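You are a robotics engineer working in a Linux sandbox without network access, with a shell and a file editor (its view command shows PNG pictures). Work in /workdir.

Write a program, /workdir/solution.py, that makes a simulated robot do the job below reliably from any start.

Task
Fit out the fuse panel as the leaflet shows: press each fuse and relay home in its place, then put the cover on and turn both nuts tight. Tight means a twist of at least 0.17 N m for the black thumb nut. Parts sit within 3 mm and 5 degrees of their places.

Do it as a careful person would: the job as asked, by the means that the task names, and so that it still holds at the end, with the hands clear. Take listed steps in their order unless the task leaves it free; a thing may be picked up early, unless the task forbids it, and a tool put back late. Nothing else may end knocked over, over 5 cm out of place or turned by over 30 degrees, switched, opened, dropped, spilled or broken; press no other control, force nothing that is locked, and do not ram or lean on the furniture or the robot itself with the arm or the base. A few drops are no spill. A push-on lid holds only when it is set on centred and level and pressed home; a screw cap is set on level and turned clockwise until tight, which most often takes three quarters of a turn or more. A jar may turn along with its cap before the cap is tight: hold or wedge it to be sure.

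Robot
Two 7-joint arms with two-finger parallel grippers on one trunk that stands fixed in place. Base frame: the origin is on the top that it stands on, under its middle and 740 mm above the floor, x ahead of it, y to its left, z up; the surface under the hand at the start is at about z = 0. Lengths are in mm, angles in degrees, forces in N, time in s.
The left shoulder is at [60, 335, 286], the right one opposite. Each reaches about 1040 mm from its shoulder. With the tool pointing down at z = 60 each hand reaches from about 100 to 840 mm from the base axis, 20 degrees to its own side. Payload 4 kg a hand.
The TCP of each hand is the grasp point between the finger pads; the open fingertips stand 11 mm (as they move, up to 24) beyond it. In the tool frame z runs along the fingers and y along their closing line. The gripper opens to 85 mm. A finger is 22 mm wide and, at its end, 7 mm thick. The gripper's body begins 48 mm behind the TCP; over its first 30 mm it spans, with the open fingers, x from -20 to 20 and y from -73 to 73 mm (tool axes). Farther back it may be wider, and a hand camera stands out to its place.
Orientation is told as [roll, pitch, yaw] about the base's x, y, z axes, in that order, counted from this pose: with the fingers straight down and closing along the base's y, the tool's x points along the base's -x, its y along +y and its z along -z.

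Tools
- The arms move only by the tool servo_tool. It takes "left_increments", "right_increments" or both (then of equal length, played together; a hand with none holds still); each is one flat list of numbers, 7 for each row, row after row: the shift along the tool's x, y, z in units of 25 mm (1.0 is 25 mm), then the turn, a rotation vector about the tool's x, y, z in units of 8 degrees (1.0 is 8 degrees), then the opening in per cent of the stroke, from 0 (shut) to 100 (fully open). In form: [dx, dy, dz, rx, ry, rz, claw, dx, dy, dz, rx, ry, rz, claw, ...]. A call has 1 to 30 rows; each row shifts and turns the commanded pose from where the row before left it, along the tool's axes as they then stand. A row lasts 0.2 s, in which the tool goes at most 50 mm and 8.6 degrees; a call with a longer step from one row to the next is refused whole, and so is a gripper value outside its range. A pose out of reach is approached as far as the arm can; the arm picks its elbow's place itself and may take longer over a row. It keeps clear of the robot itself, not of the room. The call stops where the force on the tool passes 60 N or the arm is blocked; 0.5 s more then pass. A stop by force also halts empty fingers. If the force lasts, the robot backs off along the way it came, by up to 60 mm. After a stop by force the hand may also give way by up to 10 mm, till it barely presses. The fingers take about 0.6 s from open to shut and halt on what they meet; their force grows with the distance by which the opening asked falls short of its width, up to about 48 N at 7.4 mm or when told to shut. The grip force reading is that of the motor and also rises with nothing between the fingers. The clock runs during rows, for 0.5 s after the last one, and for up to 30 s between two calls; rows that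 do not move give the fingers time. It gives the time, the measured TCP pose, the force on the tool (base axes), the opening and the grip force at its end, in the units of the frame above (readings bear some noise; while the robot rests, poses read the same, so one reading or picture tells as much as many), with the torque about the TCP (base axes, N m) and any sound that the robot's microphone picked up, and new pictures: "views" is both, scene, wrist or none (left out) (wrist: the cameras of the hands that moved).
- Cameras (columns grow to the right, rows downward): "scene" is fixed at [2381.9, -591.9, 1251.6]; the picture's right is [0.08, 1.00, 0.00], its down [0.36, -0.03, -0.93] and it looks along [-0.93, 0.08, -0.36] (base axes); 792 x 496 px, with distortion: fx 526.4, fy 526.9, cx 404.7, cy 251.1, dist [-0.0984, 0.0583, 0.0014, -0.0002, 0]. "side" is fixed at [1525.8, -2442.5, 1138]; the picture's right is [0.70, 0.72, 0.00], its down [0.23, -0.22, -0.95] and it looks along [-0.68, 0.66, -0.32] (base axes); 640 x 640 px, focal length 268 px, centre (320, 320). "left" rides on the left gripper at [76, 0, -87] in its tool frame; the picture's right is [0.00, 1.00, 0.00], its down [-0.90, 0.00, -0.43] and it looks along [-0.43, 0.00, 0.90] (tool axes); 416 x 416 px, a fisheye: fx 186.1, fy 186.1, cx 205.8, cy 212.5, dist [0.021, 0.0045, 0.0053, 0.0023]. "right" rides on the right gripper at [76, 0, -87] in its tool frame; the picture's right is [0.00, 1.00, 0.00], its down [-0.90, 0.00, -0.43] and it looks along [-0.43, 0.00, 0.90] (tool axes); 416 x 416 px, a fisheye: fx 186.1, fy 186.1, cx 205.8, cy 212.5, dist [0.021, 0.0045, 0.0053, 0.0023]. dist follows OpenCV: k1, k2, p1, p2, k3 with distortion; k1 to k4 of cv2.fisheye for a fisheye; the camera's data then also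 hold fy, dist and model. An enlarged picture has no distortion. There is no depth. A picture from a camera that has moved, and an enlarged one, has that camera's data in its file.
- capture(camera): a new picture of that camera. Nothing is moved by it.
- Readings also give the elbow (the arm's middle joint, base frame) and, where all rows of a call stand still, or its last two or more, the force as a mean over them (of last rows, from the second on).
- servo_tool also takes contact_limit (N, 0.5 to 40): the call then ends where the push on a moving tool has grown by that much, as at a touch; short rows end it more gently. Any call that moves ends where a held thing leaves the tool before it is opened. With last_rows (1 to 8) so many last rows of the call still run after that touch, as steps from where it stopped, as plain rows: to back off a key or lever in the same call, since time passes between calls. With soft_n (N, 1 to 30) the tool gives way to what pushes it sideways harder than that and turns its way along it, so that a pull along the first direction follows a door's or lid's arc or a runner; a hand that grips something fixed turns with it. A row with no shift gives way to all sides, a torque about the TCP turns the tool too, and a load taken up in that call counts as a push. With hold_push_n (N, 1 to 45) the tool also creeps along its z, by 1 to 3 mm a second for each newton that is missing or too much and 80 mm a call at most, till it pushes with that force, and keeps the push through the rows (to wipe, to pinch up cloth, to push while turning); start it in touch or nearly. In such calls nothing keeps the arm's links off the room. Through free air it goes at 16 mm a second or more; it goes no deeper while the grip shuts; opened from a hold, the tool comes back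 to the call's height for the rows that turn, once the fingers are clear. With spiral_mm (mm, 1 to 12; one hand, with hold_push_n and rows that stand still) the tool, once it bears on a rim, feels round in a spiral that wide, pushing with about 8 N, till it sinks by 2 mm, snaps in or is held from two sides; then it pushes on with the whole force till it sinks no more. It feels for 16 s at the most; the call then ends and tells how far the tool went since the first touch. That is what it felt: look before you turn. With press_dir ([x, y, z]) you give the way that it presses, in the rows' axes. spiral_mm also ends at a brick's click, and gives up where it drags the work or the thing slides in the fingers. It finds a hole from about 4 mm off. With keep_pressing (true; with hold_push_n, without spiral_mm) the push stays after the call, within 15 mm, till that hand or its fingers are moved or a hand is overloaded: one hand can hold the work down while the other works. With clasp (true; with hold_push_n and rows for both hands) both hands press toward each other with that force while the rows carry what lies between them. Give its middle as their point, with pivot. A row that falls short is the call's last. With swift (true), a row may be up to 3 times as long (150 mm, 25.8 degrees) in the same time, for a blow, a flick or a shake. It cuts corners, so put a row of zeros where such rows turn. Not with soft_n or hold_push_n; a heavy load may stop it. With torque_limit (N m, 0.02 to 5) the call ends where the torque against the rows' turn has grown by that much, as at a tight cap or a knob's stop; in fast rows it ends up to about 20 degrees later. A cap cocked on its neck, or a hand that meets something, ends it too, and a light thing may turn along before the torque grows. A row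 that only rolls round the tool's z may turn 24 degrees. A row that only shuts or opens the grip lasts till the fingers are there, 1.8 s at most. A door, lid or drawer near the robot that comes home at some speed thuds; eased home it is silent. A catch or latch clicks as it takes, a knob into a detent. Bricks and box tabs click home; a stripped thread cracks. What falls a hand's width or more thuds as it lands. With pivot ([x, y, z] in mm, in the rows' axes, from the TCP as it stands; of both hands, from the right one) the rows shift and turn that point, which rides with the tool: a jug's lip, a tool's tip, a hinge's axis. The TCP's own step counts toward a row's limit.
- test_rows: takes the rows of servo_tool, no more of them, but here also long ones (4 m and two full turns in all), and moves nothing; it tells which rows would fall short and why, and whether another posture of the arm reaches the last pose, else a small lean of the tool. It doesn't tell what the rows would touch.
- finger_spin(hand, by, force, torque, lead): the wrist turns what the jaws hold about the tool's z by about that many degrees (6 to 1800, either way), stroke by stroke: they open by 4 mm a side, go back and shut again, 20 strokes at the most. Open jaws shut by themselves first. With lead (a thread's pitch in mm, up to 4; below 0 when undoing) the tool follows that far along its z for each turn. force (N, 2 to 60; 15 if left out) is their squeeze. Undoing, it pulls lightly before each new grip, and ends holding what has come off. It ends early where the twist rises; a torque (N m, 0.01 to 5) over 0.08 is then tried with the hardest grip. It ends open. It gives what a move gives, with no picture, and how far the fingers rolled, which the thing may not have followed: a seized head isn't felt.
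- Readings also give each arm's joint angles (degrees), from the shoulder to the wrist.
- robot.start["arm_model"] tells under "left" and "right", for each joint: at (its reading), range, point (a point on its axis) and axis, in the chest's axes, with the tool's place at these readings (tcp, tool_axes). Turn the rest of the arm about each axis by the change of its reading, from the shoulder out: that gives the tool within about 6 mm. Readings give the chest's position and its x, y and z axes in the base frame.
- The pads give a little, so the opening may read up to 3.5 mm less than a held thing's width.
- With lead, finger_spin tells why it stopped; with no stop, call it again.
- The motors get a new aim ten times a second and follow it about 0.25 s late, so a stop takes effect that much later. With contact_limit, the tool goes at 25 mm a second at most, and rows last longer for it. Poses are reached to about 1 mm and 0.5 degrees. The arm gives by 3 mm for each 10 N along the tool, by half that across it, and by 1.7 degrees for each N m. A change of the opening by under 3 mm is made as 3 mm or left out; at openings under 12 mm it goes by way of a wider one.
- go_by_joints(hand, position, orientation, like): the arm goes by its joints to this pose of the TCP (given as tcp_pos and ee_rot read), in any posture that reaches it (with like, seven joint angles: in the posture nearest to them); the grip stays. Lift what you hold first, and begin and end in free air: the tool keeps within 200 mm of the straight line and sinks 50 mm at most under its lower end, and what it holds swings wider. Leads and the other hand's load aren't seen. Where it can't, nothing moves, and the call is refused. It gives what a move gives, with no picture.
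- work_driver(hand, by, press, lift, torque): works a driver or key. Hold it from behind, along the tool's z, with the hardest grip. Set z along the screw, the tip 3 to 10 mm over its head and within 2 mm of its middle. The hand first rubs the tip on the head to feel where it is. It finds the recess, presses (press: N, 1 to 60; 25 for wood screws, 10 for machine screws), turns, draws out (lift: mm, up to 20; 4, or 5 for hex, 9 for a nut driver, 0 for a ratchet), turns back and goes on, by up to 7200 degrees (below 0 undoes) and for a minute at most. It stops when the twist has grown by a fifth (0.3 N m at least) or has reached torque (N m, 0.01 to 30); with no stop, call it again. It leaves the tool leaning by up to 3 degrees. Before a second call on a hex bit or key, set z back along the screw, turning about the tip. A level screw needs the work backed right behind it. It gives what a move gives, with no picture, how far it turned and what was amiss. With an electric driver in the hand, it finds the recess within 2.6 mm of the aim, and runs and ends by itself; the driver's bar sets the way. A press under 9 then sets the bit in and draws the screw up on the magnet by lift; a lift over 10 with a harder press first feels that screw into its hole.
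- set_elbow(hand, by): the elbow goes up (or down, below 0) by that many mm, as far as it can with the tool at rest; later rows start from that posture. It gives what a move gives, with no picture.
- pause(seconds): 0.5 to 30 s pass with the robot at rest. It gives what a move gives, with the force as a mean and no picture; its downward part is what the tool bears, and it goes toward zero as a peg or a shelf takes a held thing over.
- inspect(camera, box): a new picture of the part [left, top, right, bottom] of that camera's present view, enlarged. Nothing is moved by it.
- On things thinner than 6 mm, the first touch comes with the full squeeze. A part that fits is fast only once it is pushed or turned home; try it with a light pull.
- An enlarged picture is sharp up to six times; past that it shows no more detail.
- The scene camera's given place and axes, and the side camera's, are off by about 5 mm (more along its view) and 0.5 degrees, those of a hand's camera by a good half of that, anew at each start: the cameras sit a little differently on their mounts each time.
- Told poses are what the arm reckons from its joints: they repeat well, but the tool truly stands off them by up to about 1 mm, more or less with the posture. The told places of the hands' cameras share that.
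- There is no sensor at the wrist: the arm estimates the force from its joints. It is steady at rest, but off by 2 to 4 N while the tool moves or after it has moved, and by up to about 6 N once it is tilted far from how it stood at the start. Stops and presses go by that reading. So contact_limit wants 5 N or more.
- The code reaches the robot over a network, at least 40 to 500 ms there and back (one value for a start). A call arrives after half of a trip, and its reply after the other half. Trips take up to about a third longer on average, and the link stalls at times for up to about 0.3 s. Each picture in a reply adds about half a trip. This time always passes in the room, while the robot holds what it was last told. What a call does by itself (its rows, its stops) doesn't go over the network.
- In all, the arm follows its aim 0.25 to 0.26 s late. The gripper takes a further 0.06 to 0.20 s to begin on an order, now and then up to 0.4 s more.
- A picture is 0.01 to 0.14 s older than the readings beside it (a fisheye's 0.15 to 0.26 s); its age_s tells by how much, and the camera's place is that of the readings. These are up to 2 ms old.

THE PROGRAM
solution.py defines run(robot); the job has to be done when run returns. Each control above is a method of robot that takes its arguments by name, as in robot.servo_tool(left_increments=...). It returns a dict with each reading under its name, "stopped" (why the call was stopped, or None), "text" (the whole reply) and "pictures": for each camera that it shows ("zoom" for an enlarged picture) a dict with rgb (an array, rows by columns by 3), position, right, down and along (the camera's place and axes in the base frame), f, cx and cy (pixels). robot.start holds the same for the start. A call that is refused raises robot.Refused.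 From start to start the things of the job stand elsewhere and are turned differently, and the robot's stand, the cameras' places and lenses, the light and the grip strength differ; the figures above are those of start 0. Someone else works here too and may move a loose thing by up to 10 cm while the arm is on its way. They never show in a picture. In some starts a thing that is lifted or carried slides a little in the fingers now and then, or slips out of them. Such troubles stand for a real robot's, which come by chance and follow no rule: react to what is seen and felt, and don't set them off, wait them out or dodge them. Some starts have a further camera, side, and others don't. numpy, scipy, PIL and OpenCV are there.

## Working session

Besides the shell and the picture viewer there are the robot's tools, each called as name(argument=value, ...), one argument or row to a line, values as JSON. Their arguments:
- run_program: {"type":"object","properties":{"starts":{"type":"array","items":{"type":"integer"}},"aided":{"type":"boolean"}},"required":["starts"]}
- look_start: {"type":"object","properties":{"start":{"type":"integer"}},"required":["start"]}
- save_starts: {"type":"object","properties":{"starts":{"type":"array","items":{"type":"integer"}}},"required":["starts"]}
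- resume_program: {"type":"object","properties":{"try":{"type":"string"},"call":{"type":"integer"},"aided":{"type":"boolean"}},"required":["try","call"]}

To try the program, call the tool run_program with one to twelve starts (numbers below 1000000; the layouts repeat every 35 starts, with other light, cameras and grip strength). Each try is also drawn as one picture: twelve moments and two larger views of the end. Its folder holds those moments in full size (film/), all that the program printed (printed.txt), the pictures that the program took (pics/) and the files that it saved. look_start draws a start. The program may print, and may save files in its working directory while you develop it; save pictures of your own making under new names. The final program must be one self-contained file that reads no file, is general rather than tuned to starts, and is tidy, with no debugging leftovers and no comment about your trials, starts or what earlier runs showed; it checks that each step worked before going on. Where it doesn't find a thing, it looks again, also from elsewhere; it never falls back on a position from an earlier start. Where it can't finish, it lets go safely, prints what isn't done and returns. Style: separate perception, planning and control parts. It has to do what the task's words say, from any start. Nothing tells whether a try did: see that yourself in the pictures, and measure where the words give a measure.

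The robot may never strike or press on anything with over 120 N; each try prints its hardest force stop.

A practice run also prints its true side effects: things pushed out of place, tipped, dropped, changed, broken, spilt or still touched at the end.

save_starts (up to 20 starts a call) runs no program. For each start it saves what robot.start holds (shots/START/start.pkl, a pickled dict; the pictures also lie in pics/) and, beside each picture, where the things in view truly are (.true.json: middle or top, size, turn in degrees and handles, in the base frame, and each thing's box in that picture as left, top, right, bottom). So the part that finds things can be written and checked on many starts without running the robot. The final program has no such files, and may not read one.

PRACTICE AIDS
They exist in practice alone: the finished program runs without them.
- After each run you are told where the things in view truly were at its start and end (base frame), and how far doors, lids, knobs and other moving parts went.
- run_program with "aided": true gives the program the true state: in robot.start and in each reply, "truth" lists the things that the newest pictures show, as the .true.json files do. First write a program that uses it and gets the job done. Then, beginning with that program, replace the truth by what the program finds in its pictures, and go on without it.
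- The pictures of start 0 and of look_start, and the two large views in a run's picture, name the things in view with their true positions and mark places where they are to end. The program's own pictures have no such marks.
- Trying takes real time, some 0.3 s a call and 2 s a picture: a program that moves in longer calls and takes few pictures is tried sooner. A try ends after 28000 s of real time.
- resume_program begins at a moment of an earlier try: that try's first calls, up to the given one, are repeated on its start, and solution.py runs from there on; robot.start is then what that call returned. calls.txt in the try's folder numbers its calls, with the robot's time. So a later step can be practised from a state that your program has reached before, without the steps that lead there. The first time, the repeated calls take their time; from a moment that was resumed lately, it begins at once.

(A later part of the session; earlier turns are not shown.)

```bash
cd /workdir && cat dev/src/e_arm.py
```

```text
# ======================================================================================
# Control: one arm with its camera
# ======================================================================================

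STIFFNESS = 2.0  # about so many N for each mm that the tool is held back


class Setback(Exception):
    """A step did not go as planned."""


class Refusal(Setback):
    """The robot refused a call, and nothing moved."""


class Arm:
    def __init__(self, robot, side):
        start = robot.start
        self.robot, self.side = robot, side
        self.sign = 1 if side == "left" else -1
        self.chain = Chain(start["arm_model"][side], pose(start["chest position"], np.transpose(start["chest axes"])))
        self.lens = start["pictures"][side]
        self.mount = np.eye(4)  # the camera's true pose in its told frame
        self.base = np.eye(4)  # takes this arm's told poses to those that both arms agree on
        self.grey = None  # the table's colour in this camera
        self.opening = FULL_OPENING
        self.hold = None
        self.still = True
        self.note(start)
        self.aim = self.T  # the commanded pose, from which rows count

    def note(self, reply):
        R = Rotation.from_euler("xyz", reply[f"{self.side}_ee_rot"], degrees=True).as_matrix() @ DOWN
        self.T = self.base @ pose(reply[f"{self.side}_tcp_pos"], R)
        self.joints = np.array(reply[f"{self.side}_joint angles"], float)
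        self.force = np.array(reply[f"{self.side}_force"], float)
        self.width = reply[f"{self.side}_grip_width"]
        self.stopped, self.text = reply["stopped"], reply["text"]

    def call(self, control, **arguments):
        """Have the robot do something with this arm, and check that what it holds is still there."""
        try:
            self.note(control(**arguments))
        except self.robot.Refused as refusal:
            raise Refusal(f"the {self.side} arm refused: {refusal}") from refusal
        self.still = False
        if self.stopped:
            self.aim = self.T
        if self.hold and self.width < self.hold.width - 5:
            kind, self.hold, self.aim = self.hold.kind, None, self.T
            raise Setback(f"the {kind.name} slipped from the {self.side} hand")

    @property
    def load(self):
        return self.hold.boxes if self.hold else NOTHING

    @property
    def dazzled(self):
        return self.grey.max() > 235

    def serves(self, seat):
        return self.chain.reaches(shifted(seat, (HOVER + 20) * Z))

    def proud(self, seat):
        """How far the held thing is above its seat."""
        return (self.T @ self.hold.T - seat)[2, 3]

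    def play(self, path, **options):
        """Take the tool through the poses, one row each. Returns why it was stopped, if it was."""
        for first in range(0, len(path), 30):
            poses = np.array([self.aim, *path[first:first + 30]])
            steps = inverse(poses[:-1]) @ poses[1:]
            rows = np.c_[steps[:, :3, 3] / 25, rotvec(steps[:, :3, :3]) / 8,
                         np.full(len(steps), 100 * self.opening / FULL_OPENING)]
            self.call(self.robot.servo_tool, **{f"{self.side}_increments": rows.ravel().round(5).tolist()}, **options)
            if self.stopped:
                break
            self.aim = poses[-1]
        return self.stopped

    def confirm(self, goal, tolerance):
        distance, angle = apart(self.T, goal)
        if self.stopped or distance > tolerance or angle > tolerance / 2:
            self.aim = self.T
            raise Setback(f"the {self.side} arm fell short by {distance:.0f} mm and {angle:.0f} degrees")

    def move(self, goal):
        """Go straight to a pose through free air."""
        self.play(line(self.aim, goal))
        self.confirm(goal, 6)

    def swing_to(self, goal, posture):
        """Go to a pose by the joints. Where that is refused, rows take the tool a part of the same way first."""
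        told = inverse(self.base) @ goal
        angles = Rotation.from_matrix(told[:3, :3] @ DOWN).as_euler("xyz", degrees=True)
        for share in (0.25, 0.35, 0.5, 1):
            try:
                self.call(self.robot.go_by_joints, hand=self.side, position=told[:3, 3].tolist(),
                          orientation=angles.tolist(), like=posture.tolist())
                self.confirm(goal, 12)
                self.aim = goal
                return
            except Refusal:
                change = share * (posture - self.joints)
                track = np.linspace(self.joints, self.joints + change, int(np.abs(change).sum() / 3) + 2)[1:]
                self.play([self.chain.forward(joints)[0] for joints in track])
        self.move(goal)

    def settle(self, goal, points, tolerance=0.45):
        """Bring points of the tool over their places at the goal; the joints move in steps, so it may take some goes."""
        self.move(goal)
        random = np.random.default_rng(0)
        for attempt in range(8):
            if length((place(goal, points) - place(self.T, points)) * (X + Y)).max() < tolerance * (1 + attempt / 8):
                break
            dither = random.uniform(-0.3, 0.3) * Z
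            self.play([nudged(shifted(self.aim, dither), 0.6 * difference(goal, self.T))])

    def feel(self, shift, force, step=2.0):
        """Shift the tool until it is pushed back with the force. Returns whether it was."""
        count = int(length(shift) / step) + 1
        return bool(self.play(shifted(self.aim, np.outer(np.arange(1, count + 1) / count, shift)), contact_limit=force))

    def bear_down(self, path, force, **options):
        self.play(path, hold_push_n=force, press_dir=(-self.T[2, :3]).tolist(), **options)
        self.aim = shifted(self.T, -Z * max(self.force[2], 0) / STIFFNESS * (not self.stopped))

    def feel_round(self, width, force):
        """Feel for a hole in a spiral, bearing down, and press into it."""
        self.bear_down([self.aim] * 3, force, spiral_mm=width)

    def rub(self, shift, force):
        """Shift the tool along a surface while it bears down on it."""
        self.bear_down(shifted(self.aim, np.outer(np.linspace(-0.15, 1, 30).clip(0), shift)), force)

    def open(self, opening):
        self.hold, self.opening = None, min(float(opening), FULL_OPENING)
        self.play([self.aim])

    def shut(self, hold, narrowest, widest):
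        """Shut the jaws on a thing and check that it is between them."""
        self.open(0)
        if not narrowest < self.width < widest:
            raise Setback(f"the {self.side} jaws shut to {self.width:.1f} mm on the {hold.kind.name}")
        self.hold = hold if -3.5 < self.width - hold.width < 1.5 else Hold(hold.kind, hold.T, self.width, square=False)

    def look(self, target, radius):
        """An enlarged picture of what lies within the radius of the target."""
        def camera_pose(picture):
            axes = np.transpose([picture["right"], picture["down"], picture["along"]])
            return self.base @ pose(picture["position"], rotation(rotvec(axes)))

        if not self.still:
            self.call(self.robot.pause, seconds=0.5)
            self.still = True
        lens = self.lens
        x, y, z = place(inverse(self.T @ pose(CAMERA, turn(Y, -25.5) @ turn(Z, 90)) @ self.mount), target)
        rim = np.clip((np.array([x, y]) + radius * spins(4)[:, :2, 0]) / max(z, 1), -4, 4)
        matrix = np.array([[lens["f"], 0, lens["cx"]], [0, lens["fy"], lens["cy"]], [0, 0, 1]])
        pixels = cv2.fisheye.distortPoints(rim[None], matrix, np.array(lens["dist"], float))[0]
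        size = np.array(lens["rgb"].shape[1::-1])
        corners = *np.clip(pixels.min(0), 0, size - 20), *np.clip(pixels.max(0), 20, size)
        picture = self.robot.inspect(camera=self.side, box=[round(v) for v in corners])["pictures"]["zoom"]
        if self.grey is None:
            self.grey = np.percentile(picture["rgb"], 60, axis=(0, 1))
        return View(picture, camera_pose(picture) @ self.mount, self.grey)
```

```bash
cd /workdir && sed -n 1,420p dev/src/f_job.py
```

```text
# ======================================================================================
# Control: the steps of the job
# ======================================================================================

SURE = 0.4  # the score from which a sighting is believed
HOVER = 60.0
ATTEMPTS = 6
THREAD = 6.0  # how far a nut goes down from meeting the thread to being tight
PITCH = 1.0
STROKE = 56.0
TORQUE = 0.25  # N m


class Job:
    def __init__(self, robot):
        self.arms = self.right, self.left = Arm(robot, "right"), Arm(robot, "left")
        self.scene = Scene()
        self.surveys = 0
        self.upset = False  # whether the last step ended in a setback

    def other(self, arm):
        return self.left if arm is self.right else self.right

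    # ---- Getting about

    def postures(self, arm, path, opening, load=NOTHING):
        """Postures that touch nothing, from which the arm can take the tool along the path."""
        other = self.other(arm).chain
        obstacles = np.vstack([self.scene.obstacles(), other.body(other.home(), 0, NOTHING)])
        return [posture for posture in arm.chain.postures(path)
                if clearance(arm.chain.body(posture, opening, load)[None], obstacles, MARGIN)[0] >= MARGIN]

    def reach(self, arm, path):
        """Go to the beginning of a path. Returns whether there was a free way."""
        other, opening = self.other(arm), max(arm.opening, arm.width)
        obstacles = np.vstack([self.scene.obstacles(), other.chain.body(other.joints, other.width, other.load)])
        for posture in self.postures(arm, path, opening, arm.load)[:3]:
            if way := find_way(arm.chain, arm.joints, posture, opening, arm.load, obstacles):
                for via in way[:-1]:
                    arm.swing_to(arm.chain.forward(via)[0], via)
                arm.swing_to(path[0], posture)
                return True
        return False

    def travel(self, arm, paths):
        """Go to the beginning of the first of the paths that can be reached. Returns its number."""
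        for number, path in enumerate(paths[:60]):
            if self.reach(arm, path):
                return number
        raise Setback(f"no free way for the {arm.side} arm")

    def approach(self, arm, path, opening):
        """Take an empty hand, opened so wide, to the beginning of a path. Returns whether that is possible."""
        if not self.postures(arm, path, opening):
            return False
        self.use(arm).open(opening)
        return self.reach(arm, path)

    def park(self, arm):
        homes = [arm.chain.forward(arm.chain.home(roll))[0] for roll in (np.clip(arm.joints[6], -120, 120), 0, 90)]
        if apart(arm.T, homes[0])[0] > 20:
            self.travel(arm, [[home] for home in homes])

    def use(self, arm):
        self.park(self.other(arm))
        return arm

    # ---- Looking

    def watcher(self, point, swap=False):
        """The arm whose camera is to look at a point: the one on that side, unless it is too near or dazzled."""
        swap ^= any(length((point - arm.chain.shoulder)[:2]) < 220 for arm in self.arms)
        arm = self.left if (point[1] > self.scene.panel[1, 3] + 10) != swap else self.right
        return self.use(min(self.arms, key=lambda arm: arm.grey.max()) if arm.dazzled else arm)

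    def go_to_see(self, arm, targets, offset):
        self.travel(arm, vantages(arm.chain, arm.T, np.atleast_2d(targets), offset, self.scene.obstacles())[:, None])
        if not arm.hold and arm.width < FULL_OPENING - 5:
            arm.open(FULL_OPENING)

    def calibrate(self, arm):
        """Find the panel, and from it where this arm's camera sits on its mount."""
        self.use(arm)
        for about in np.array([(530, -60, 0), (640, -60, 0), (420, -60, 0), (530, 50, 0), (530, -170, 0)], float):
            self.go_to_see(arm, about, (-50, 60 * arm.sign, 320))
            panel, score = find_panel(arm.look(about, 210), about)
            if score < 0.3:
                continue
            panel, views = at_height(panel, 0), []
            inward = unit((arm.chain.shoulder - panel[:3, 3]) * (X + Y))
            for yaw, height, back in ((0, 190, 20), (0, 100, 0), (90, 120, 60), (180, 110, 90), (270, 120, 60)):
                spots = panel[:3, 3] + height * Z + np.outer([back, back + 30], inward)
                self.travel(arm, pose(spots, tool_axes(yaw * arm.sign))[:, None])
                views.append(arm.look(panel[:3, 3] + SOCKET_HEIGHT * Z, 88))
            mount, panel, misfit = calibrate(views, panel)
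            if misfit < 0.6:
                if self.scene.panel is None:
                    self.scene.panel = panel
                arm.mount, arm.base = mount, self.scene.panel @ inverse(panel)
                arm.T, arm.aim = arm.base @ arm.T, arm.base @ arm.aim
                return
        raise Setback("the fuse panel is not to be seen")

    def find_leaflet(self):
        for swap in (False, True):
            middle = np.array([500, self.scene.panel[1, 3] + 230, 0])
            arm = self.watcher(middle, swap)
            self.go_to_see(arm, middle, (0, -190, 330))
            self.scene.leaflet = find_leaflet([arm.look(middle + x * X, 150) for x in (-220, 0, 200)], self.scene.panel)
            if self.scene.leaflet is not None:
                return

    def scan(self, arm, tiles, offset, floor):
        """Note the small things that lie round the given points, in place of what was thought to be there."""
        scene, sighted = self.scene, []
        self.go_to_see(arm, tiles, offset)
        for tile in tiles:
            view = arm.look(tile, 100)
            points = floor[view.pixels(floor)[2]]
            sighted += [thing for kind in LEAFLET if scene.wanted(kind) and kind.form is not COVER
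                        for thing in spot(view, kind, points)]
        scene.renew(lambda thing: thing.kind.form is not COVER
                    and np.abs(tiles - thing.T[:3, 3])[:, :2].max(1).min() < 65, sighted)

    def look_round(self, point):
        """Search the surroundings of a point, where something may have moved or fallen."""
        point = np.clip(point, (160, -330, 0), (850, 180, 0))
        self.scan(self.watcher(point), point + grid([-70, 70], [-70, 70], [10]), 300 * Z, self.scene.floor(30))

    def survey(self):
        """Look the whole table over for the things that are still wanted, each time from elsewhere."""
        scene, covers = self.scene, []
        aside = 70 * min(self.surveys, 1) * turn(Z, 135 * self.surveys) @ X
        floor = scene.floor(30 if self.surveys else 10)
        self.surveys += 1
        for y, rows in ((70, (20, 160, 300)), (-190, (-110, -250, -380))):
            arm = self.watcher(np.array([500, y, 0]))
            for columns in ((90, 230), (370, 510), (650, 790, 930)):
                self.scan(arm, grid(columns, rows, [10]), aside + (0, y - rows[1], 290), floor)
            for kind in LEAFLET:
                if kind.form is COVER and scene.wanted(kind):
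                    covers += spot_cover(arm.look(np.array([860, y, 30]), 280), kind, scene.floor(1))
        scene.renew(lambda thing: thing.kind.form is COVER, covers)

    def examine(self, thing, tries):
        """Look at a sighted thing closely, from three sides. Returns it as it is, if it is there."""
        target, radius = thing.T[:3, 3], thing.kind.form.radius + 18
        arm, views = self.watcher(target, swap=tries % 3 == 2), []
        for side in turn(Z, 40 * tries + np.array([0, 120, 240])) @ X:
            self.go_to_see(arm, target, (125 + 0.7 * radius) * (Z - 0.45 * side))
            views.append(arm.look(target, radius))
        seen = locate(thing, views)
        self.scene.renew(lambda old: old is thing, [seen] * int(seen.score > SURE))
        return seen if seen in self.scene.sighted else None

    def find(self, kind, passed_over):
        """A loose thing of the kind, measured closely; those passed over come last."""
        def tries(thing):
            return sum(length((thing.T - T)[:3, 3]) < 20 for T in passed_over)

        for _ in range(3):
            for _ in range(self.scene.wanted(kind) + 2):
                if not self.scene.loose(kind):
                    break
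                thing = min(self.scene.loose(kind), key=lambda thing: tries(thing) + 9 * (thing.score < SURE))
                seen = self.examine(thing, tries(thing))
                passed_over.append((seen or thing).T)
                if seen:
                    return seen
                if thing.score > SURE:
                    self.look_round(thing.T[:3, 3])
            self.survey()
        raise Setback(f"no {kind.name} is to be seen")

    def check_hold(self, arm, slack):
        """Measure how the thing sits between the jaws; if it is not within the slack, it may have slid."""
        kind, T = arm.hold.kind, arm.T @ arm.hold.T
        if kind.form is COVER:
            ear = max(place(T, [(-110, 0, 55), (110, 0, 55)]), key=lambda point: point @ arm.T[:3, 0])
            views = [arm.look(ear, 150), arm.look(ear, 35)]
        else:
            views = [arm.look(T[:3, 3], kind.form.radius + 6)]
        seen, score = refine(kind.form.shape, kind.colour, T, views, slack, arm.T[:3, :3])
        if arm.hold.passable or kind.form is COVER:  # seen from its head, a part could seem to have tilted
            slid, slid_score = refine(kind.form.shape, kind.colour, T, views, np.maximum(slack, [5, 0, 5, 0, 12, 0]),
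                                      arm.T[:3, :3])
            if slid_score > score + 0.1:
                seen, score = slid, slid_score
        if score > 0.2:
            arm.hold.T = inverse(arm.T) @ seen

    # ---- Getting hold of things

    def drag(self, thing):
        """Draw a thing to where the fingers have room round it."""
        options = drags(thing, [arm.chain for arm in self.arms], self.scene.obstacles(thing))
        for number, start, end in itertools.islice(options, 200):
            arm = self.arms[number]
            if self.approach(arm, [start @ pose(-HOVER * Z), start, end], 0):
                break
        else:
            raise Setback(f"the fingers cannot get at the {thing.kind.name}")
        shift = (end - start)[:3, 3]
        arm.move(shifted(start, 8 * Z))
        arm.feel(-16 * Z, 6)
        arm.rub(shift, 10)
        self.scene.renew(lambda old: old is thing, [Thing(thing.kind, shifted(thing.T, shift))])
        arm.move(shifted(arm.aim, 10 * Z))
        arm.move(arm.aim @ pose(-HOVER * Z))

    def pick(self, thing, seat):
        """Pick a thing up and return the arm that has it. Without room for the fingers, only move it."""
        def detour(number, hold):
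            arm = self.arms[number]
            direct = hold.upright and arm.serves(seat) or hold.passable and self.other(arm).serves(seat)
            return 8 * (not direct) + np.clip(arm.sign * (self.scene.panel[1, 3] + 10 - thing.T[1, 3]) / 50, 0, 3)

        form = thing.kind.form
        options = grasps(thing, [arm.chain for arm in self.arms], self.scene.obstacles(thing), detour)
        for number, T, opening, hold in itertools.islice(options, 60):
            arm = self.arms[number]
            if self.approach(arm, [T @ pose(-HOVER * Z), T, shifted(T, HOVER * Z)], max(opening, 40)):
                break
        else:
            return self.drag(thing)
        view = arm.look(thing.T[:3, 3], form.radius + 10)
        seen, score = refine(form.shape, thing.kind.colour, thing.T, [view], [1.5, 1.5, 0.1, 0.1, 0.1, 0.5])
        if score > 0.15:
            T = shifted(T, (seen - thing.T)[:3, 3])
        elif not arm.dazzled:
            raise Setback(f"the {thing.kind.name} is no longer where it was")
        depth = fingertip(opening) - place(hold.boxes[0], cuboid(1, 1, 1))[:, 2].min() + 4
        arm.opening = opening
        arm.settle(T @ pose(-depth * Z), fingertip(opening) * Z, tolerance=(opening - hold.width) / 10)
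        if arm.feel(depth * T[:3, 2], 8, step=4) and apart(arm.T, T)[0] > 3.5:
            raise Setback(f"the fingers met something beside the {thing.kind.name}")
        hold.T = shifted(hold.T, (inverse(arm.T) @ T)[:3, 3] * (X + Z))
        arm.shut(hold, 0.55 * hold.width, opening - 1)
        self.scene.renew(lambda old: old is thing)
        arm.move(shifted(arm.aim, HOVER * Z))
        return arm

    def set_down(self, arm):
        """Lay the held thing on a free spot, from where it can be taken in a better way."""
        hold = arm.hold
        chains = [other.chain for other in self.arms] if hold.kind.form in PLUGS else [self.right.chain]
        spots = set_downs(hold, arm.T, arm.chain, chains, self.scene.obstacles())
        self.travel(self.use(arm), np.stack([shifted(spots, HOVER * Z), spots, spots @ pose(-HOVER * Z)], 1))
        arm.feel(-(HOVER + 8) * Z, 6, step=4)
        self.scene.renew(lambda old: False, [Thing(hold.kind, arm.T @ hold.T)])
        arm.open(arm.width + (6 if hold.width < 15 else 14))
        arm.move(arm.aim @ pose(-HOVER * Z))

    def hand_over(self, giver, seat):
        """Pass the held part to the other hand, which takes it by its head. Returns whether it could."""
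        taker, form = self.other(giver), giver.hold.kind.form
        stations = grid([420, 490], [self.scene.panel[1, 3] - 130], [90, 140])
        for giving, taking, hold in handovers(giver.hold, giver.sign, stations):
            giver_path, taker_path = [giving, giving @ pose(-100 * Z)], [taking @ pose(-120 * Z), taking]
            if (self.postures(giver, giver_path, giver.width) and self.postures(taker, taker_path, hold.width)
                    and any(self.postures(taker, path, hold.width) for path in self.descents(hold, seat))):
                break
        else:
            return False
        self.travel(giver, [giver_path])
        before = giver.hold.T
        self.check_hold(giver, [2, 0.2, 1.5, 3 if form is FLASHER else 0.5, 4, 1])
        square = pose(giver.hold.T[:3, 3], swing(before[:3, 2], giver.hold.T[:3, 2]) @ before[:3, :3])
        taking = giver.T @ square @ inverse(hold.T)
        self.travel(taker, [[taking @ pose(-120 * Z), taking]])
        taker.opening = hold.width + 16
        taker.move(taking @ pose(-26 * Z))
        if taker.feel(26 * taking[:3, 2], 9, step=4) and apart(taker.T, taking)[0] > 4:
            raise Setback("the hands met at the hand-over")
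        hold.T = inverse(taker.T) @ giver.T @ giver.hold.T
        hold.T[1, 3] = 0
        taker.shut(hold, hold.width - 3.5, hold.width + 1.5)
        giver.open(giver.hold.width + 12)
        giver.move(giver.aim @ pose(-45 * Z))
        T = taker.T @ hold.T
        seen, score = refine(form.shape, hold.kind.colour, T, [giver.look(T[:3, 3], 36)],
                             [1.5, 1.5, 1.5, 0.5, 2, 8 if form is FLASHER else 0.5], taker.T[:3, :3])
        if score > SURE and form is FLASHER:
            hold.T[:3, :3] = (inverse(taker.T) @ seen)[:3, :3]
        giver.move(giver.aim @ pose(-55 * Z))
        self.park(giver)
        return True

    def fetch(self, kind, seat, passed_over):
        """Get a thing of the kind into a hand that can take it to the seat. Returns that arm."""
        for _ in range(5):
            arm = self.pick(self.find(kind, passed_over), seat)
            if not arm:
                continue
            if arm.hold.upright and arm.serves(seat):
                return arm
            if arm.hold.passable and self.other(arm).serves(seat) and self.hand_over(arm, seat):
                return self.other(arm)
            self.set_down(arm)
        raise Setback(f"no good hold on the {kind.name}")

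    # ---- Fitting

    def descents(self, hold, seat):
        """The tool's paths from above the seat into it; best first."""
        tools = seatings(hold, seat, self.scene.fixed()) @ inverse(hold.T)
        twists = [tools @ pose(R=turn(Z, angle)) for angle in (-STROKE / 2, STROKE / 2) if hold.kind.form is NUT]
        return np.stack([shifted(tools, HOVER * Z), tools, *twists], 1)

    def offer(self, arm, seat):
        """Hold the thing just over its seat, as this hand's camera sees both. Returns the seat as seen."""
        hold, form = arm.hold, arm.hold.kind.form
        paths = self.descents(hold, seat)
        seat = paths[self.travel(arm, paths), 1] @ hold.T
        if form.socket:
            view = arm.look(place(seat, form.socket.corners).mean(0), 30)
            seen, score = refine(form.socket, None, seat, [view], [1.5, 1.5, 0.05, 0.05, 0.05, 0.1])
            if score > SURE:
                seat = shifted(seat, (seen - seat)[:3, 3])
        self.check_hold(arm, [1.5, 0.3, 1.5, 0.5, 1, 0.5])
        arm.settle(shifted(seat, (form.stroke + 4) * Z) @ inverse(hold.T), place(hold.boxes[-1], [X + Z, Z - X]))
        return seat

    def plug_in(self, arm, seat):
        """Press the held fuse or relay home, which is where it snaps in."""
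        kind, stroke = arm.hold.kind, arm.hold.kind.form.stroke
        for _ in range(2):
            seat = self.offer(arm, seat)
            arm.feel(-(stroke + 12) * Z, 10)
            if arm.proud(seat) > stroke - 2.5:
                arm.feel_round(4, 12)
            for step in (2.5, 5):
                if "snap" not in arm.text and arm.proud(seat) < stroke - 1:
                    arm.feel(-45 * Z, 40, step)
            snapped = "snap" in arm.text
            if snapped or arm.proud(seat) < 2.5:
                arm.open(arm.hold.width + 5)
                arm.move(shifted(arm.T, HOVER * Z))
                return None if snapped else self.press_home(arm, kind, seat)
            arm.feel(HOVER * Z, 40, 5)
        raise Setback(f"the {kind.name} did not go home")

    def press_home(self, arm, kind, seat):
        """Press on the head of a part in its seat with the shut fingers, and feel how high it stands."""
        on_head = seat @ pose(-(bulk(kind.form.boxes[0])[2] + fingertip(0)) * Z)
        arm.open(0)
        self.travel(arm, [[shifted(T, HOVER * Z), T] for T in on_head @ spins(2)])
        arm.settle(shifted(arm.aim, (12 - HOVER) * Z), fingertip(0) * Z)
        arm.feel(-45 * Z, 40, 4)
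        home = "snap" in arm.text or abs((arm.T - on_head)[2, 3]) < 1.8
        arm.move(shifted(arm.T, HOVER * Z))
        if not home:
            raise Setback(f"the {kind.name} is not home")

    def put_cover(self, arm, seat):
        """Lower the cover with its ears over the studs."""
        for _ in range(3):
            seat = self.offer(arm, seat)
            arm.feel(-(COVER.stroke + 14) * Z, 8)
            if arm.proud(seat) > 2.5:
                arm.feel_round(3, 12)
                arm.feel(-(COVER.stroke + 12) * Z, 12)
            if arm.proud(seat) < 2.5:
                arm.open(arm.hold.width + 20)
                return arm.move(shifted(arm.T, HOVER * Z))
            arm.feel(HOVER * Z, 40, 5)
        raise Setback("the cover did not go over the studs")

    def screw_on(self, arm, seat):
        """Slip the held nut over the tip of its stud, run it down and tighten it."""
        for _ in range(3):
            seat = self.offer(arm, seat)
            arm.feel(-(NUT.stroke + 6) * Z, 6)
            if arm.proud(seat) > THREAD + 3:
                arm.feel_round(3, 8)
            if abs(arm.proud(seat) - THREAD) < 3:
                return self.tighten(arm, pose(seat[:3, 3], swing(arm.T[:3, 2], -Z) @ arm.T[:3, :3]))
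            arm.feel(HOVER * Z, 40, 5)
        raise Setback("the thumb nut did not go over its stud")

    def tighten(self, arm, seat):
        """Turn the nut on the stud in strokes so short that the fingers clear the cover, until it is tight."""
        def measure(height):
            view = arm.look(seat[:3, 3], 26)
            seen, score = refine(NUT.shape, "black", shifted(seat, height * Z), [view], [0.2, 0.2, 2, 0.5, 0.5, 0.1])
            return (seen - seat)[2, 3] if score > 0.2 else height

        grip = seat @ pose((NUT.hold - fingertip(arm.width)) * Z, turn(Z, -STROKE / 2))
        height, firm = THREAD, 0
        arm.open(arm.width + 8)
        for stroke in range(int(2 * THREAD / PITCH * 360 / STROKE)):
            arm.settle(shifted(grip, height * Z), fingertip(0) * Z, tolerance=0.8)
            if stroke % 8 == 7 or firm:
                height = measure(height)
            if firm == 2:
                break
            arm.call(arm.robot.finger_spin, hand=arm.side, by=STROKE, torque=TORQUE, lead=PITCH)
            arm.aim = arm.T
            firm = firm + 1 if "rose to the torque" in arm.text else 0
            height = max(height - PITCH * STROKE / 360, 0)
        arm.move(shifted(arm.aim, HOVER * Z))
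        if firm < 2 or height > 2.5:
            raise Setback("the thumb nut did not come tight")

    # ---- The whole job

    def recover(self):
        """Get both hands free and clear after a setback, and see what has changed under them."""
        trouble = [arm.T[:3, 3] for arm in self.arms if arm.T[2, 3] < 250]
        for arm in sorted(self.arms, key=lambda arm: bool(arm.hold)):
            arm.aim = arm.T
            if arm.hold:
                self.set_down(arm)
            elif arm.T[2, 3] < 170:
                arm.open(arm.width + 6)
                arm.feel(-HOVER * arm.T[:3, 2], 30, 5)
        if trouble:
            self.look_round(trouble[-1])

    def persist(self, step):
```

```bash
cd /workdir && sed -n 420,470p dev/src/f_job.py && cat dev/src/d_plan.py
```

```text
    def persist(self, step):
        """Try a step again after each setback, but not for ever. Returns whether it worked."""
        for _ in range(ATTEMPTS):
            try:
                if self.upset:
                    self.recover()
                self.upset = False
                step()
                return True
            except Setback as setback:
                self.upset = True
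                print(f"Setback: {setback}.")
        return False

    def fit(self, kind, seat):
        """Put a thing of the kind in its seat."""
        put = {COVER: self.put_cover, NUT: self.screw_on}.get(kind.form, self.plug_in)
        passed_over = []
        if self.persist(lambda: put(self.fetch(kind, seat, passed_over), seat)):
            self.scene.seated.append(Thing(kind, seat))

    def prepare(self):
        for arm in self.arms:
            arm.move(at_height(arm.T, 345))
        for arm in self.arms:
            self.calibrate(arm)
        self.find_leaflet()
        self.survey()

    def work(self):
        for kind in LEAFLET:
            for seat in self.scene.vacant(kind):
                self.fit(kind, seat)


def run(robot):
    job = Job(robot)
    job.prepare()
    job.work()
# ======================================================================================
# Planning: reach, clearance, viewpoints and grasps
# ======================================================================================

FULL_OPENING = 85.0
CAMERA = np.array([76.0, 0.0, -87.0])
MARGIN = 10.0  # the gap that a travelling arm keeps
NOTHING = np.zeros((0, 4, 4))
WRIST = np.array([0.0, 0.0, -310.0])
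TUCKED = [14, 0, 86, 0, 80]  # joints 2 to 6 with the hand high and pointing down
PALM = np.array([box(22, 76, (-115, -62)), box(46, 50, (-350, -65)), box((-66, 0), 28, (-185, -100)),
                 box((0, 110), 25, (-150, -80))])
FINGER = np.array([box(11, (0, 7), (-38, 0)), box(7.5, (0, 11), (-22, -6)), box(8, (0, 13.5), (-42, -22)),
                   box(20, (0, 36), (-62, -41)), box(20, (0, 45), (-85, -62))])


def fingertip(opening):
    """How far the fingertips stand beyond the TCP; they swing on links."""
    return np.sqrt(57.15**2 - (np.asarray(opening) / 2 - 5.4) ** 2) - 32.85


def hand_boxes(T, opening):
    """The hand as a row of boxes, for each of a stack of tool poses."""
    opening = np.broadcast_to(opening, len(T))
    finger = pose(np.outer(opening / 2, Y) + np.outer(fingertip(opening), Z))[:, None] @ FINGER
    return np.concatenate([T[:, None] @ PALM, T[:, None] @ finger, T[:, None] @ spins(2)[1] @ finger], 1)


class Chain:
    """The joints of one arm."""

    def __init__(self, model, chest):
        self.rest = np.array(model["at"], float)
        self.low, self.high = np.array(model["range"], float).T
        self.points = place(chest, model["point"])
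        self.axes = unit(np.array(model["axis"], float) @ chest[:3, :3].T)
        self.tool = chest @ pose(model["tcp"], rotation(rotvec(np.transpose(model["tool_axes"]))))
        self.shoulder = self.points[1]

    def forward(self, joints):
        """The tool's pose, and a point and the direction of each joint's axis."""
        R, p, points, axes = np.eye(3), np.zeros(3), [], []
        for point, axis, own in zip(self.points, self.axes, turn(self.axes, joints - self.rest)):
            points.append(R @ point + p)
            axes.append(R @ axis)
            R = R @ own
            p = points[-1] - R @ point
        return pose(p, R) @ self.tool, np.array(points), np.array(axes)

    def solve(self, joints, goal, aside=0 * Z, offset=0.0):
        """The joint angles near the given ones that reach the goal, with the elbow at an offset along aside."""
        for _ in range(12):
            tool, points, axes = self.forward(joints)
            error = np.r_[difference(goal, tool) * [1, 1, 1, 5, 5, 5], offset - (points[3] - self.shoulder) @ aside]
            if length(error) < 0.5:
                return joints
            elbow = np.radians(np.cross(axes, points[3] - points)) @ aside * (np.arange(7) < 3)
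            J = np.vstack([np.radians(np.cross(axes, tool[:3, 3] - points)).T, 5 * axes.T, elbow])
            step = J.T @ np.linalg.solve(J @ J.T + 0.05 * np.eye(7), error)
            joints = joints + step / max(length(step) / 40, 1)
        return None

    def can_follow(self, joints, path):
        """Whether the tool can go on from a posture through the poses."""
        for goal in path:
            joints = self.solve(joints, goal)
            if joints is None or self.room(joints).min() < 4:
                return False
        return True

    def facing(self, T):
        """The level direction from the shoulder to the wrist, and the first joint's angle for it."""
        outward = unit((place(T, WRIST) - self.shoulder) * (X + Y))
        return outward, self.axes[0, 2] * heading(outward)

    def postures(self, path):
        """Joint angles in which to begin a path; first those with the elbow up and room to move."""
        outward, swivel = self.facing(path[0])
        seed = np.array([swivel, 30, 0, 80, 0, 70, 0])
        tool, _, axes = self.forward(seed)
        seed[6] = difference(path[0], tool)[3:] @ axes[6]
        found = []
        for offset in (0, 70, 140, 210, -70, -140):
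            joints = self.solve(seed, path[0], np.sign(self.shoulder[1]) * np.cross(Z, outward), offset)
            if joints is not None:
                joints = (joints + 180) % 360 - 180
                if self.can_follow(joints, path):
                    found.append((np.sum(1 / self.room(joints)) + abs(offset - 10) / 9000, joints))
        return [joints for _, joints in sorted(found, key=lambda option: option[0])]

    def retreats(self, joints):
        """Postures near the given one in which the hand is farther from the table."""
        T = self.forward(joints)[0]
        raised = [self.solve(joints, goal) for goal in (T @ pose(-90 * Z), shifted(T, 50 * Z), shifted(T, 140 * Z))]
        tucked = [np.r_[swivel, TUCKED, joints[6]] for swivel in (self.facing(T)[1], 40 * np.sign(self.shoulder[1]))]
        return [posture for posture in raised + tucked if posture is not None and self.room(posture).min() > 2]

    def home(self, roll=0):
        """The posture in which the arm is out of the other's way."""
        return np.r_[-8, TUCKED, roll]

    def room(self, joints):
        return np.minimum(joints - self.low, self.high - joints)

    def stretch(self, T):
        return length(place(T, WRIST) - self.shoulder)

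    def reaches(self, T):
        return (self.stretch(T) > 285) & (self.stretch(T) < 724)

    def body(self, joints, opening, load):
        """Boxes round the arm, the hand and the load, which is given in the tool's frame."""
        tool, points, _ = self.forward(joints)
        links = [pose(a, swing(Z, b - a)) @ box(48, 48, (-30, length(b - a) + 30))
                 for a, b in (points[[1, 3]], points[[3, 5]])]
        return np.vstack([links, hand_boxes(tool[None], opening)[0], tool @ load])


@dataclass
class Scene:
    """What is known of the table."""
    panel: np.ndarray = None
    leaflet: np.ndarray = None
    sighted: list = field(default_factory=list)  # loose things, false sightings among them; best first
    seated: list = field(default_factory=list)

    def vacant(self, kind):
        return [seat for seat in self.panel @ kind.seats if not any(np.allclose(seat, thing.T) for thing in self.seated)]

    def wanted(self, kind):
        return len(kind.seats) - sum(thing.kind is kind for thing in self.seated)

    def loose(self, kind):
        return [thing for thing in self.sighted if thing.kind is kind][:self.wanted(kind)]

    def renew(self, outdated, sighted=()):
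        """Forget the sightings that are outdated and add new ones, but none of what is in a seat."""
        def loose(thing):
            studs = [] if thing.kind.form is FUSE else self.panel @ STUDS @ pose(18 * Z)
            return all(apart(thing.T, T)[0] > 13 for T in (*studs, *(other.T for other in self.seated)))

        self.sighted = distinct([*itertools.filterfalse(outdated, self.sighted), *filter(loose, sighted)])

    def fixed(self):
        """Boxes round all that stays where it is; the table comes first."""
        boxes = [TABLE[None], TRUNK, *(thing.boxes for thing in self.seated)]
        if self.panel is not None:
            boxes.append(self.panel @ FIXTURES)
        if self.leaflet is not None:
            boxes.append(self.leaflet @ EASEL)
        return np.vstack(boxes)

    def obstacles(self, without=None):
        return np.vstack([self.fixed(), *(thing.boxes for kind in LEAFLET for thing in self.loose(kind)
                                          if thing is not without)])

    def floor(self, height):
        """Points of the table, and of the fixtures on it below a height, where a loose thing may lie."""
        points = grid(np.arange(0, 1100, 6), np.arange(-440, 400, 6), [0])
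        points[:, 2] = floor_under(points, np.vstack([self.panel @ FIXTURES, TRUNK]))
        if self.leaflet is not None:
            x, y, _ = place(inverse(self.leaflet), points).T
            points = points[(y < -10) | (x < -10 - y / 2) | (x > 430 + y / 2)]
        return points[points[:, 2] < height]


def find_way(chain, joints, goal, opening, load, obstacles):
    """Postures that lead to the goal posture without touching anything and well above the table; none if it fails."""
    def gaps(track):
        return clearance(np.array([chain.body(posture, opening, load) for posture in track]), obstacles, MARGIN)

    @cache
    def free(a, b):
        count = int(np.abs(nodes[b] - nodes[a]) @ [0.4, 0.4, 0.15, 0.3, 0.15, 0.15, 0.06]) + 2
        easing = 3 * np.arange(count) - 1
        needed = np.minimum(ends.get(a, np.inf) + easing, ends.get(b, np.inf) + easing[::-1])
        return np.all(gaps(np.linspace(nodes[a], nodes[b], count)) >= np.minimum(needed, MARGIN))

    obstacles = np.vstack([obstacles, shifted(TABLE, 30 * Z)[None]])
    nodes = np.array([joints, goal, *chain.retreats(joints), *chain.retreats(goal)])
    ends = dict(enumerate(gaps(nodes[:2])))
    costs = 20 + np.abs(nodes[:, None] - nodes).max(-1)
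    while (previous := dijkstra(costs, indices=0, return_predecessors=True)[1])[1] >= 0:
        way = [1]
        while way[0]:
            way.insert(0, previous[way[0]])
        blocked = next((leg for leg in zip(way, way[1:]) if not free(*leg)), None)
        if not blocked:
            return list(nodes[way[1:]])
        costs[blocked] = np.inf
    return []


def vantages(chain, now, targets, offset, obstacles):
    """Tool poses that give the camera a free view of the targets, from about the offset; best first."""
    target = targets.mean(0)
    outward = unit((target - chain.shoulder) * (X + Y))
    yaw_now = heading(swing(now[:3, 2], -Z) @ -now[:3, 0])
    back, aside, lean, yaw = grid(np.arange(-40, 480, 40), [0, 50, 100], [0, 20, 40, 60], [yaw_now, 0, 90, 180, 270]).T
    R = turn(np.cross(outward, Z), lean) @ turn(Z, yaw) @ DOWN
    eyes = target + offset - np.outer(back, outward) - np.outer(aside, Y)
    T = pose(eyes - R @ CAMERA, R)
    x, y, z = np.einsum("kni,nij->jkn", targets[:, None] - eyes, R)
    usable = np.all((np.abs(x) < 0.5 * z) & (np.abs(y) < z), 0) & chain.reaches(T)
    cost = (np.abs(back) + aside + 0.6 * lean + 0.15 * np.abs((yaw - yaw_now + 180) % 360 - 180)
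            + 30 * np.mean((x < -0.3 * z) | (np.abs(y) > 0.8 * z), 0))
    T = T[usable][np.argsort(cost[usable])]
    sight = place(T, CAMERA) - target
    beams = pose(target + 0.65 * sight, swing(Z, sight) * (1 + np.outer(0.35 * length(sight), Z))[:, None])
    return T[clearance(np.concatenate([hand_boxes(T, FULL_OPENING), beams[:, None]], 1), obstacles, 15) >= 15]


@dataclass(eq=False)
class Hold:
    """A thing between the jaws: its kind, its pose in the tool's frame, and the opening that it leaves."""
    kind: Kind
    T: np.ndarray
    width: float
    square: bool = True  # whether the pads lie flat on it

    @property
    def boxes(self):
        return self.T @ self.kind.form.boxes

    @property
    def upright(self):
        """Whether it can go into its seat as it is held."""
        return self.square and self.T[2, 2] > (0.95 if self.kind.form in PLUGS else 0.99)

    @property
    def passable(self):
        """Whether the other hand can reach its head, with one finger between those that hold it."""
        return self.square and abs(self.T[0, 2]) > 0.82 and self.width > 23 and self.kind.form is not COVER


def grasps(thing, chains, obstacles, detour):
    """Ways to pick the thing up, best first: the arm's number, the tool's pose, the opening and the hold.

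    detour(number, hold) is the cost of getting from such a hold to the thing's seat.
    """
    flip, lean, skew = grid([-1, 1], [0, -15, 15, -30, 30, -45, 45, -58, 58, -70, 70], range(9)).T
    skew = np.vstack([np.outer([0, 15, -15, 30, -30, 42, -42], Z), 12 * X, -12 * X])[skew.astype(int)]
    depths = [-9, -6, -4, -2, -1, -0.3, 1, 1.7, 2.4, 3.2, 4.8, 6.5, 9]
    offsets = grid(np.arange(-9, 10, 3), [-1.5, 0, 1.5], depths, [7, 3.5, 2])
    tips, margin = offsets[:, :3], offsets[:, 3]
    corners = place(thing.boxes, cuboid(1, 1, 1)).reshape(-1, 3)
    attitudes, costs = [], []
    for pinch in thing.kind.form.pinches:
        frame = thing.T @ pinch.frame
        middle, across = frame[:3, 3], frame[:3, 1]
        if abs(across[2]) > 0.75:
            continue
        z = turn(across, lean) @ unit(across[2] * across - Z)
        y = np.outer(flip, across)
        for square, twist in zip(np.stack([np.cross(y, z), y, z], -1), skew):
            R = square @ rotation(twist)
            u, _, w = (pinch.contacts @ frame[:3, :3].T @ square).T
            covered = np.mean(np.clip((tips[:, 2:] - w) / 3, 0, 1) * np.clip((12 - np.abs(u - tips[:, :1])) / 3, 0, 1), 1)
            span = max(pinch.width, 2 * np.abs((corners - middle) @ R[:, 1]).max() * twist.any())
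            hold = Hold(thing.kind, inverse(pose(middle, square)) @ thing.T, pinch.width, abs(twist[2]) < 20)
            cost = (np.where(covered > pinch.share, 10 * (1 - covered), np.inf) + np.abs(tips) @ [0.2, 0.3, 0.1]
                    + (angle_between(R[:, 2], -Z) / 20) ** 2 + length(twist) / 5 + (7 - margin) / 7)
            for number, chain in enumerate(chains):
                if chain.reaches(pose(middle - 15 * R[:, 2], R)):
                    attitudes.append((number, pose(middle, R), span, hold))
                    costs.append(np.where(span + 2 * margin <= FULL_OPENING, cost + detour(number, hold), np.inf))
    if not attitudes:
        return
    numbers, frames, spans, holds = zip(*attitudes)
    frames, spans, widths = np.array(frames), np.array(spans), np.array([hold.width for hold in holds])
    costs = np.ravel(costs)
    order = np.argsort(costs)[:min(np.isfinite(costs).sum(), 150000)]
    near = obstacles[clearance(obstacles[:, None], pose(thing.T[:3, 3])[None], 350) < 350]
    waiting, given = [], set()
    for first in range(0, len(order), 600):
        batch = order[first:first + 600]
        i, j = np.divmod(batch, len(offsets))
        T = frames[i] @ pose(tips[j] - np.outer(fingertip(widths[i]), Z))
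        opening = spans[i] + 2 * margin[j]
        free = np.flatnonzero(clearance(hand_boxes(T, widths[i]), near, 0.7) >= 0.7)
        room = clearance(hand_boxes(shifted(T[free], 2 * Z), opening[free]), np.vstack([near, thing.boxes]), 3)
        waiting += [(costs[batch[k]] + 1.5 * (3 - gap) ** 2, i[k], j[k], T[k], opening[k])
                    for k, gap in zip(free, room) if gap > 0.2]
        waiting.sort(key=lambda option: option[0], reverse=True)
        while waiting and (waiting[-1][0] <= costs[batch[-1]] or batch[-1] == order[-1]):
            _, i, j, T, opening = waiting.pop()
            if i not in given:
                given.add(i)
                held = shifted(holds[i].T, fingertip(widths[i]) * Z - tips[j] * (X + Z))
                yield numbers[i], T, opening, Hold(thing.kind, held, widths[i], holds[i].square)


def drags(thing, chains, obstacles):
    """Ways to draw a thing into the open with the shut fingers on its top: the arm's number and two tool poses."""
    form, middle = thing.kind.form, thing.T[:3, 3]
    shifts = np.vstack([reach * spins(24)[:, :3, 0] for reach in (20, 35, 50, 70, 90, 120)])
    stages = np.linspace(0, 1, 17)[:, None, None] * shifts
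    room = clearance(shifted(thing.boxes, stages.reshape(-1, 1, 3) + 1.5 * Z), obstacles[1:], 30).reshape(17, -1)
    squeeze = np.maximum(min(room[0, 0], 0) - room, 0)
    remoteness = np.abs(length(middle + shifts) - 500)
    cost = length(shifts) / 12 - room[-1] + 3 * squeeze.max(0) + 4 * squeeze.mean(0) + np.maximum(remoteness - 320, 0) / 3

    lean, bearing, yaw = grid([0, 15, 30, 42, 55], np.arange(0, 360, 30), np.arange(0, 360, 30))[132:].T
    R = turn(turn(Z, bearing) @ X, lean) @ turn(Z, yaw) @ DOWN
    tips = place(pose(R=R), cuboid(11, 7, [fingertip(0)]))
    weights = np.exp(tips[..., 2].min(1, keepdims=True) - tips[..., 2])
    touch = np.c_[np.einsum("nk,nki->ni", weights / weights.sum(1)[:, None], tips)[:, :2], tips[..., 2].min(1)]
    top = middle + Z / np.abs(inverse(thing.boxes[0])[:3, 2]).max() if form is not FLASHER else middle + 15 * Z
    T = pose(top - touch, R)
    for shift in shifts[np.argsort(cost)[:8]]:
        gap = np.min([clearance(hand_boxes(shifted(T, share * shift), 0), obstacles, 4)
                      for share in np.linspace(0, 1, 7)], 0)
        for i in np.argsort(lean / 10 - gap):
            for number, chain in enumerate(chains):
                if gap[i] > 0.5 and chain.reaches(T[i]):
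                    yield number, T[i], shifted(T[i], shift)


def set_downs(hold, now, chain, chains, obstacles):
    """Tool poses that lay the held thing on a free spot of the table; best first."""
    form = hold.kind.form
    faces = [Z, -Z] if form in (NUT, COVER) else spins(36 if form is FLASHER else 4)[:, :3, 0]
    down = max(faces @ hold.T[:3, :3].T, key=lambda face: face[2])
    if form is FUSE and hold.width < 15:
        down = turn(X, 28) @ Z  # where the hand cannot lay it flat, it is left to tip over the rest of the way
    elif down[2] < 0.3:
        down = turn(Y, -55) @ Z
    lying = spins(12) @ pose(R=turn(X, 180) @ swing(down, Z) @ hold.T[:3, :3])
    height = -place(lying[0] @ form.boxes, cuboid(1, 1, 1))[..., 2].min()
    spots = grid(np.arange(240, 760, 40), np.arange(-320, 160, 20), [height])
    poses = shifted(lying, spots[:, None]).reshape(-1, 4, 4)
    tools = poses @ inverse(hold.T)
    above = pose(poses[:, :3, 3] + 80 * Z, DOWN)
    cost = (length(tools[:, :3, 3] - now[:3, 3]) + angle_between(tools[:, :3, 0], now[:3, 0]) / 2
            + sum(10 * np.maximum(other.stretch(above) - 640, 0) for other in chains))
    usable = chain.reaches(tools) & (clearance(poses[:, None] @ form.boxes, obstacles[1:], 28) >= 28)
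    tools = tools[usable][np.argsort(cost[usable])][:400]
    return tools[clearance(hand_boxes(tools, min(hold.width + 12, FULL_OPENING)), obstacles[1:], 8) >= 8]


def handovers(hold, side, stations):
    """Ways to pass a part on: the giver's pose, the taker's pose and the taker's hold. side: the giver's, in y."""
    form = hold.kind.form
    across = unit(np.cross(Z, hold.T[1, :3]))
    pinch = max(form.pinches, key=lambda pinch: abs(pinch.frame[:3, 1] @ across))
    if form in (FUSE, RELAY):
        across = pinch.frame[:3, 1]
    aims = [unit(side * Y - Z), unit(-side * Y - Z)]
    R = Rotation.align_vectors(aims, [hold.T[:3, 2], Z])[0].as_matrix()
    for station in stations:
        giver = pose(station - R @ hold.T[:3, 3], R)
        for y in (across, -across):
            grip = pose((form.hold - fingertip(pinch.width)) * Z, np.c_[np.cross(y, Z), y, Z])
            yield giver, giver @ hold.T @ grip, Hold(hold.kind, inverse(grip), pinch.width)


def seatings(hold, seat, obstacles):
    """The headings of a seat at which the fingers have room to let go; most room first."""
    seats = seat @ spins(hold.kind.form.ways)
    if hold.kind.form is NUT:  # any heading fits, so it is the hand that takes the seat's
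        seats = seat @ spins(2) @ pose(R=swing(hold.T[:3, 2], Z) @ hold.T[:3, :3])
    room = clearance(hand_boxes(shifted(seats @ inverse(hold.T), 4 * Z), hold.width + 4), obstacles, 4)
    return seats[np.argsort(-room)[:np.sum(room > 0.5)]]
```

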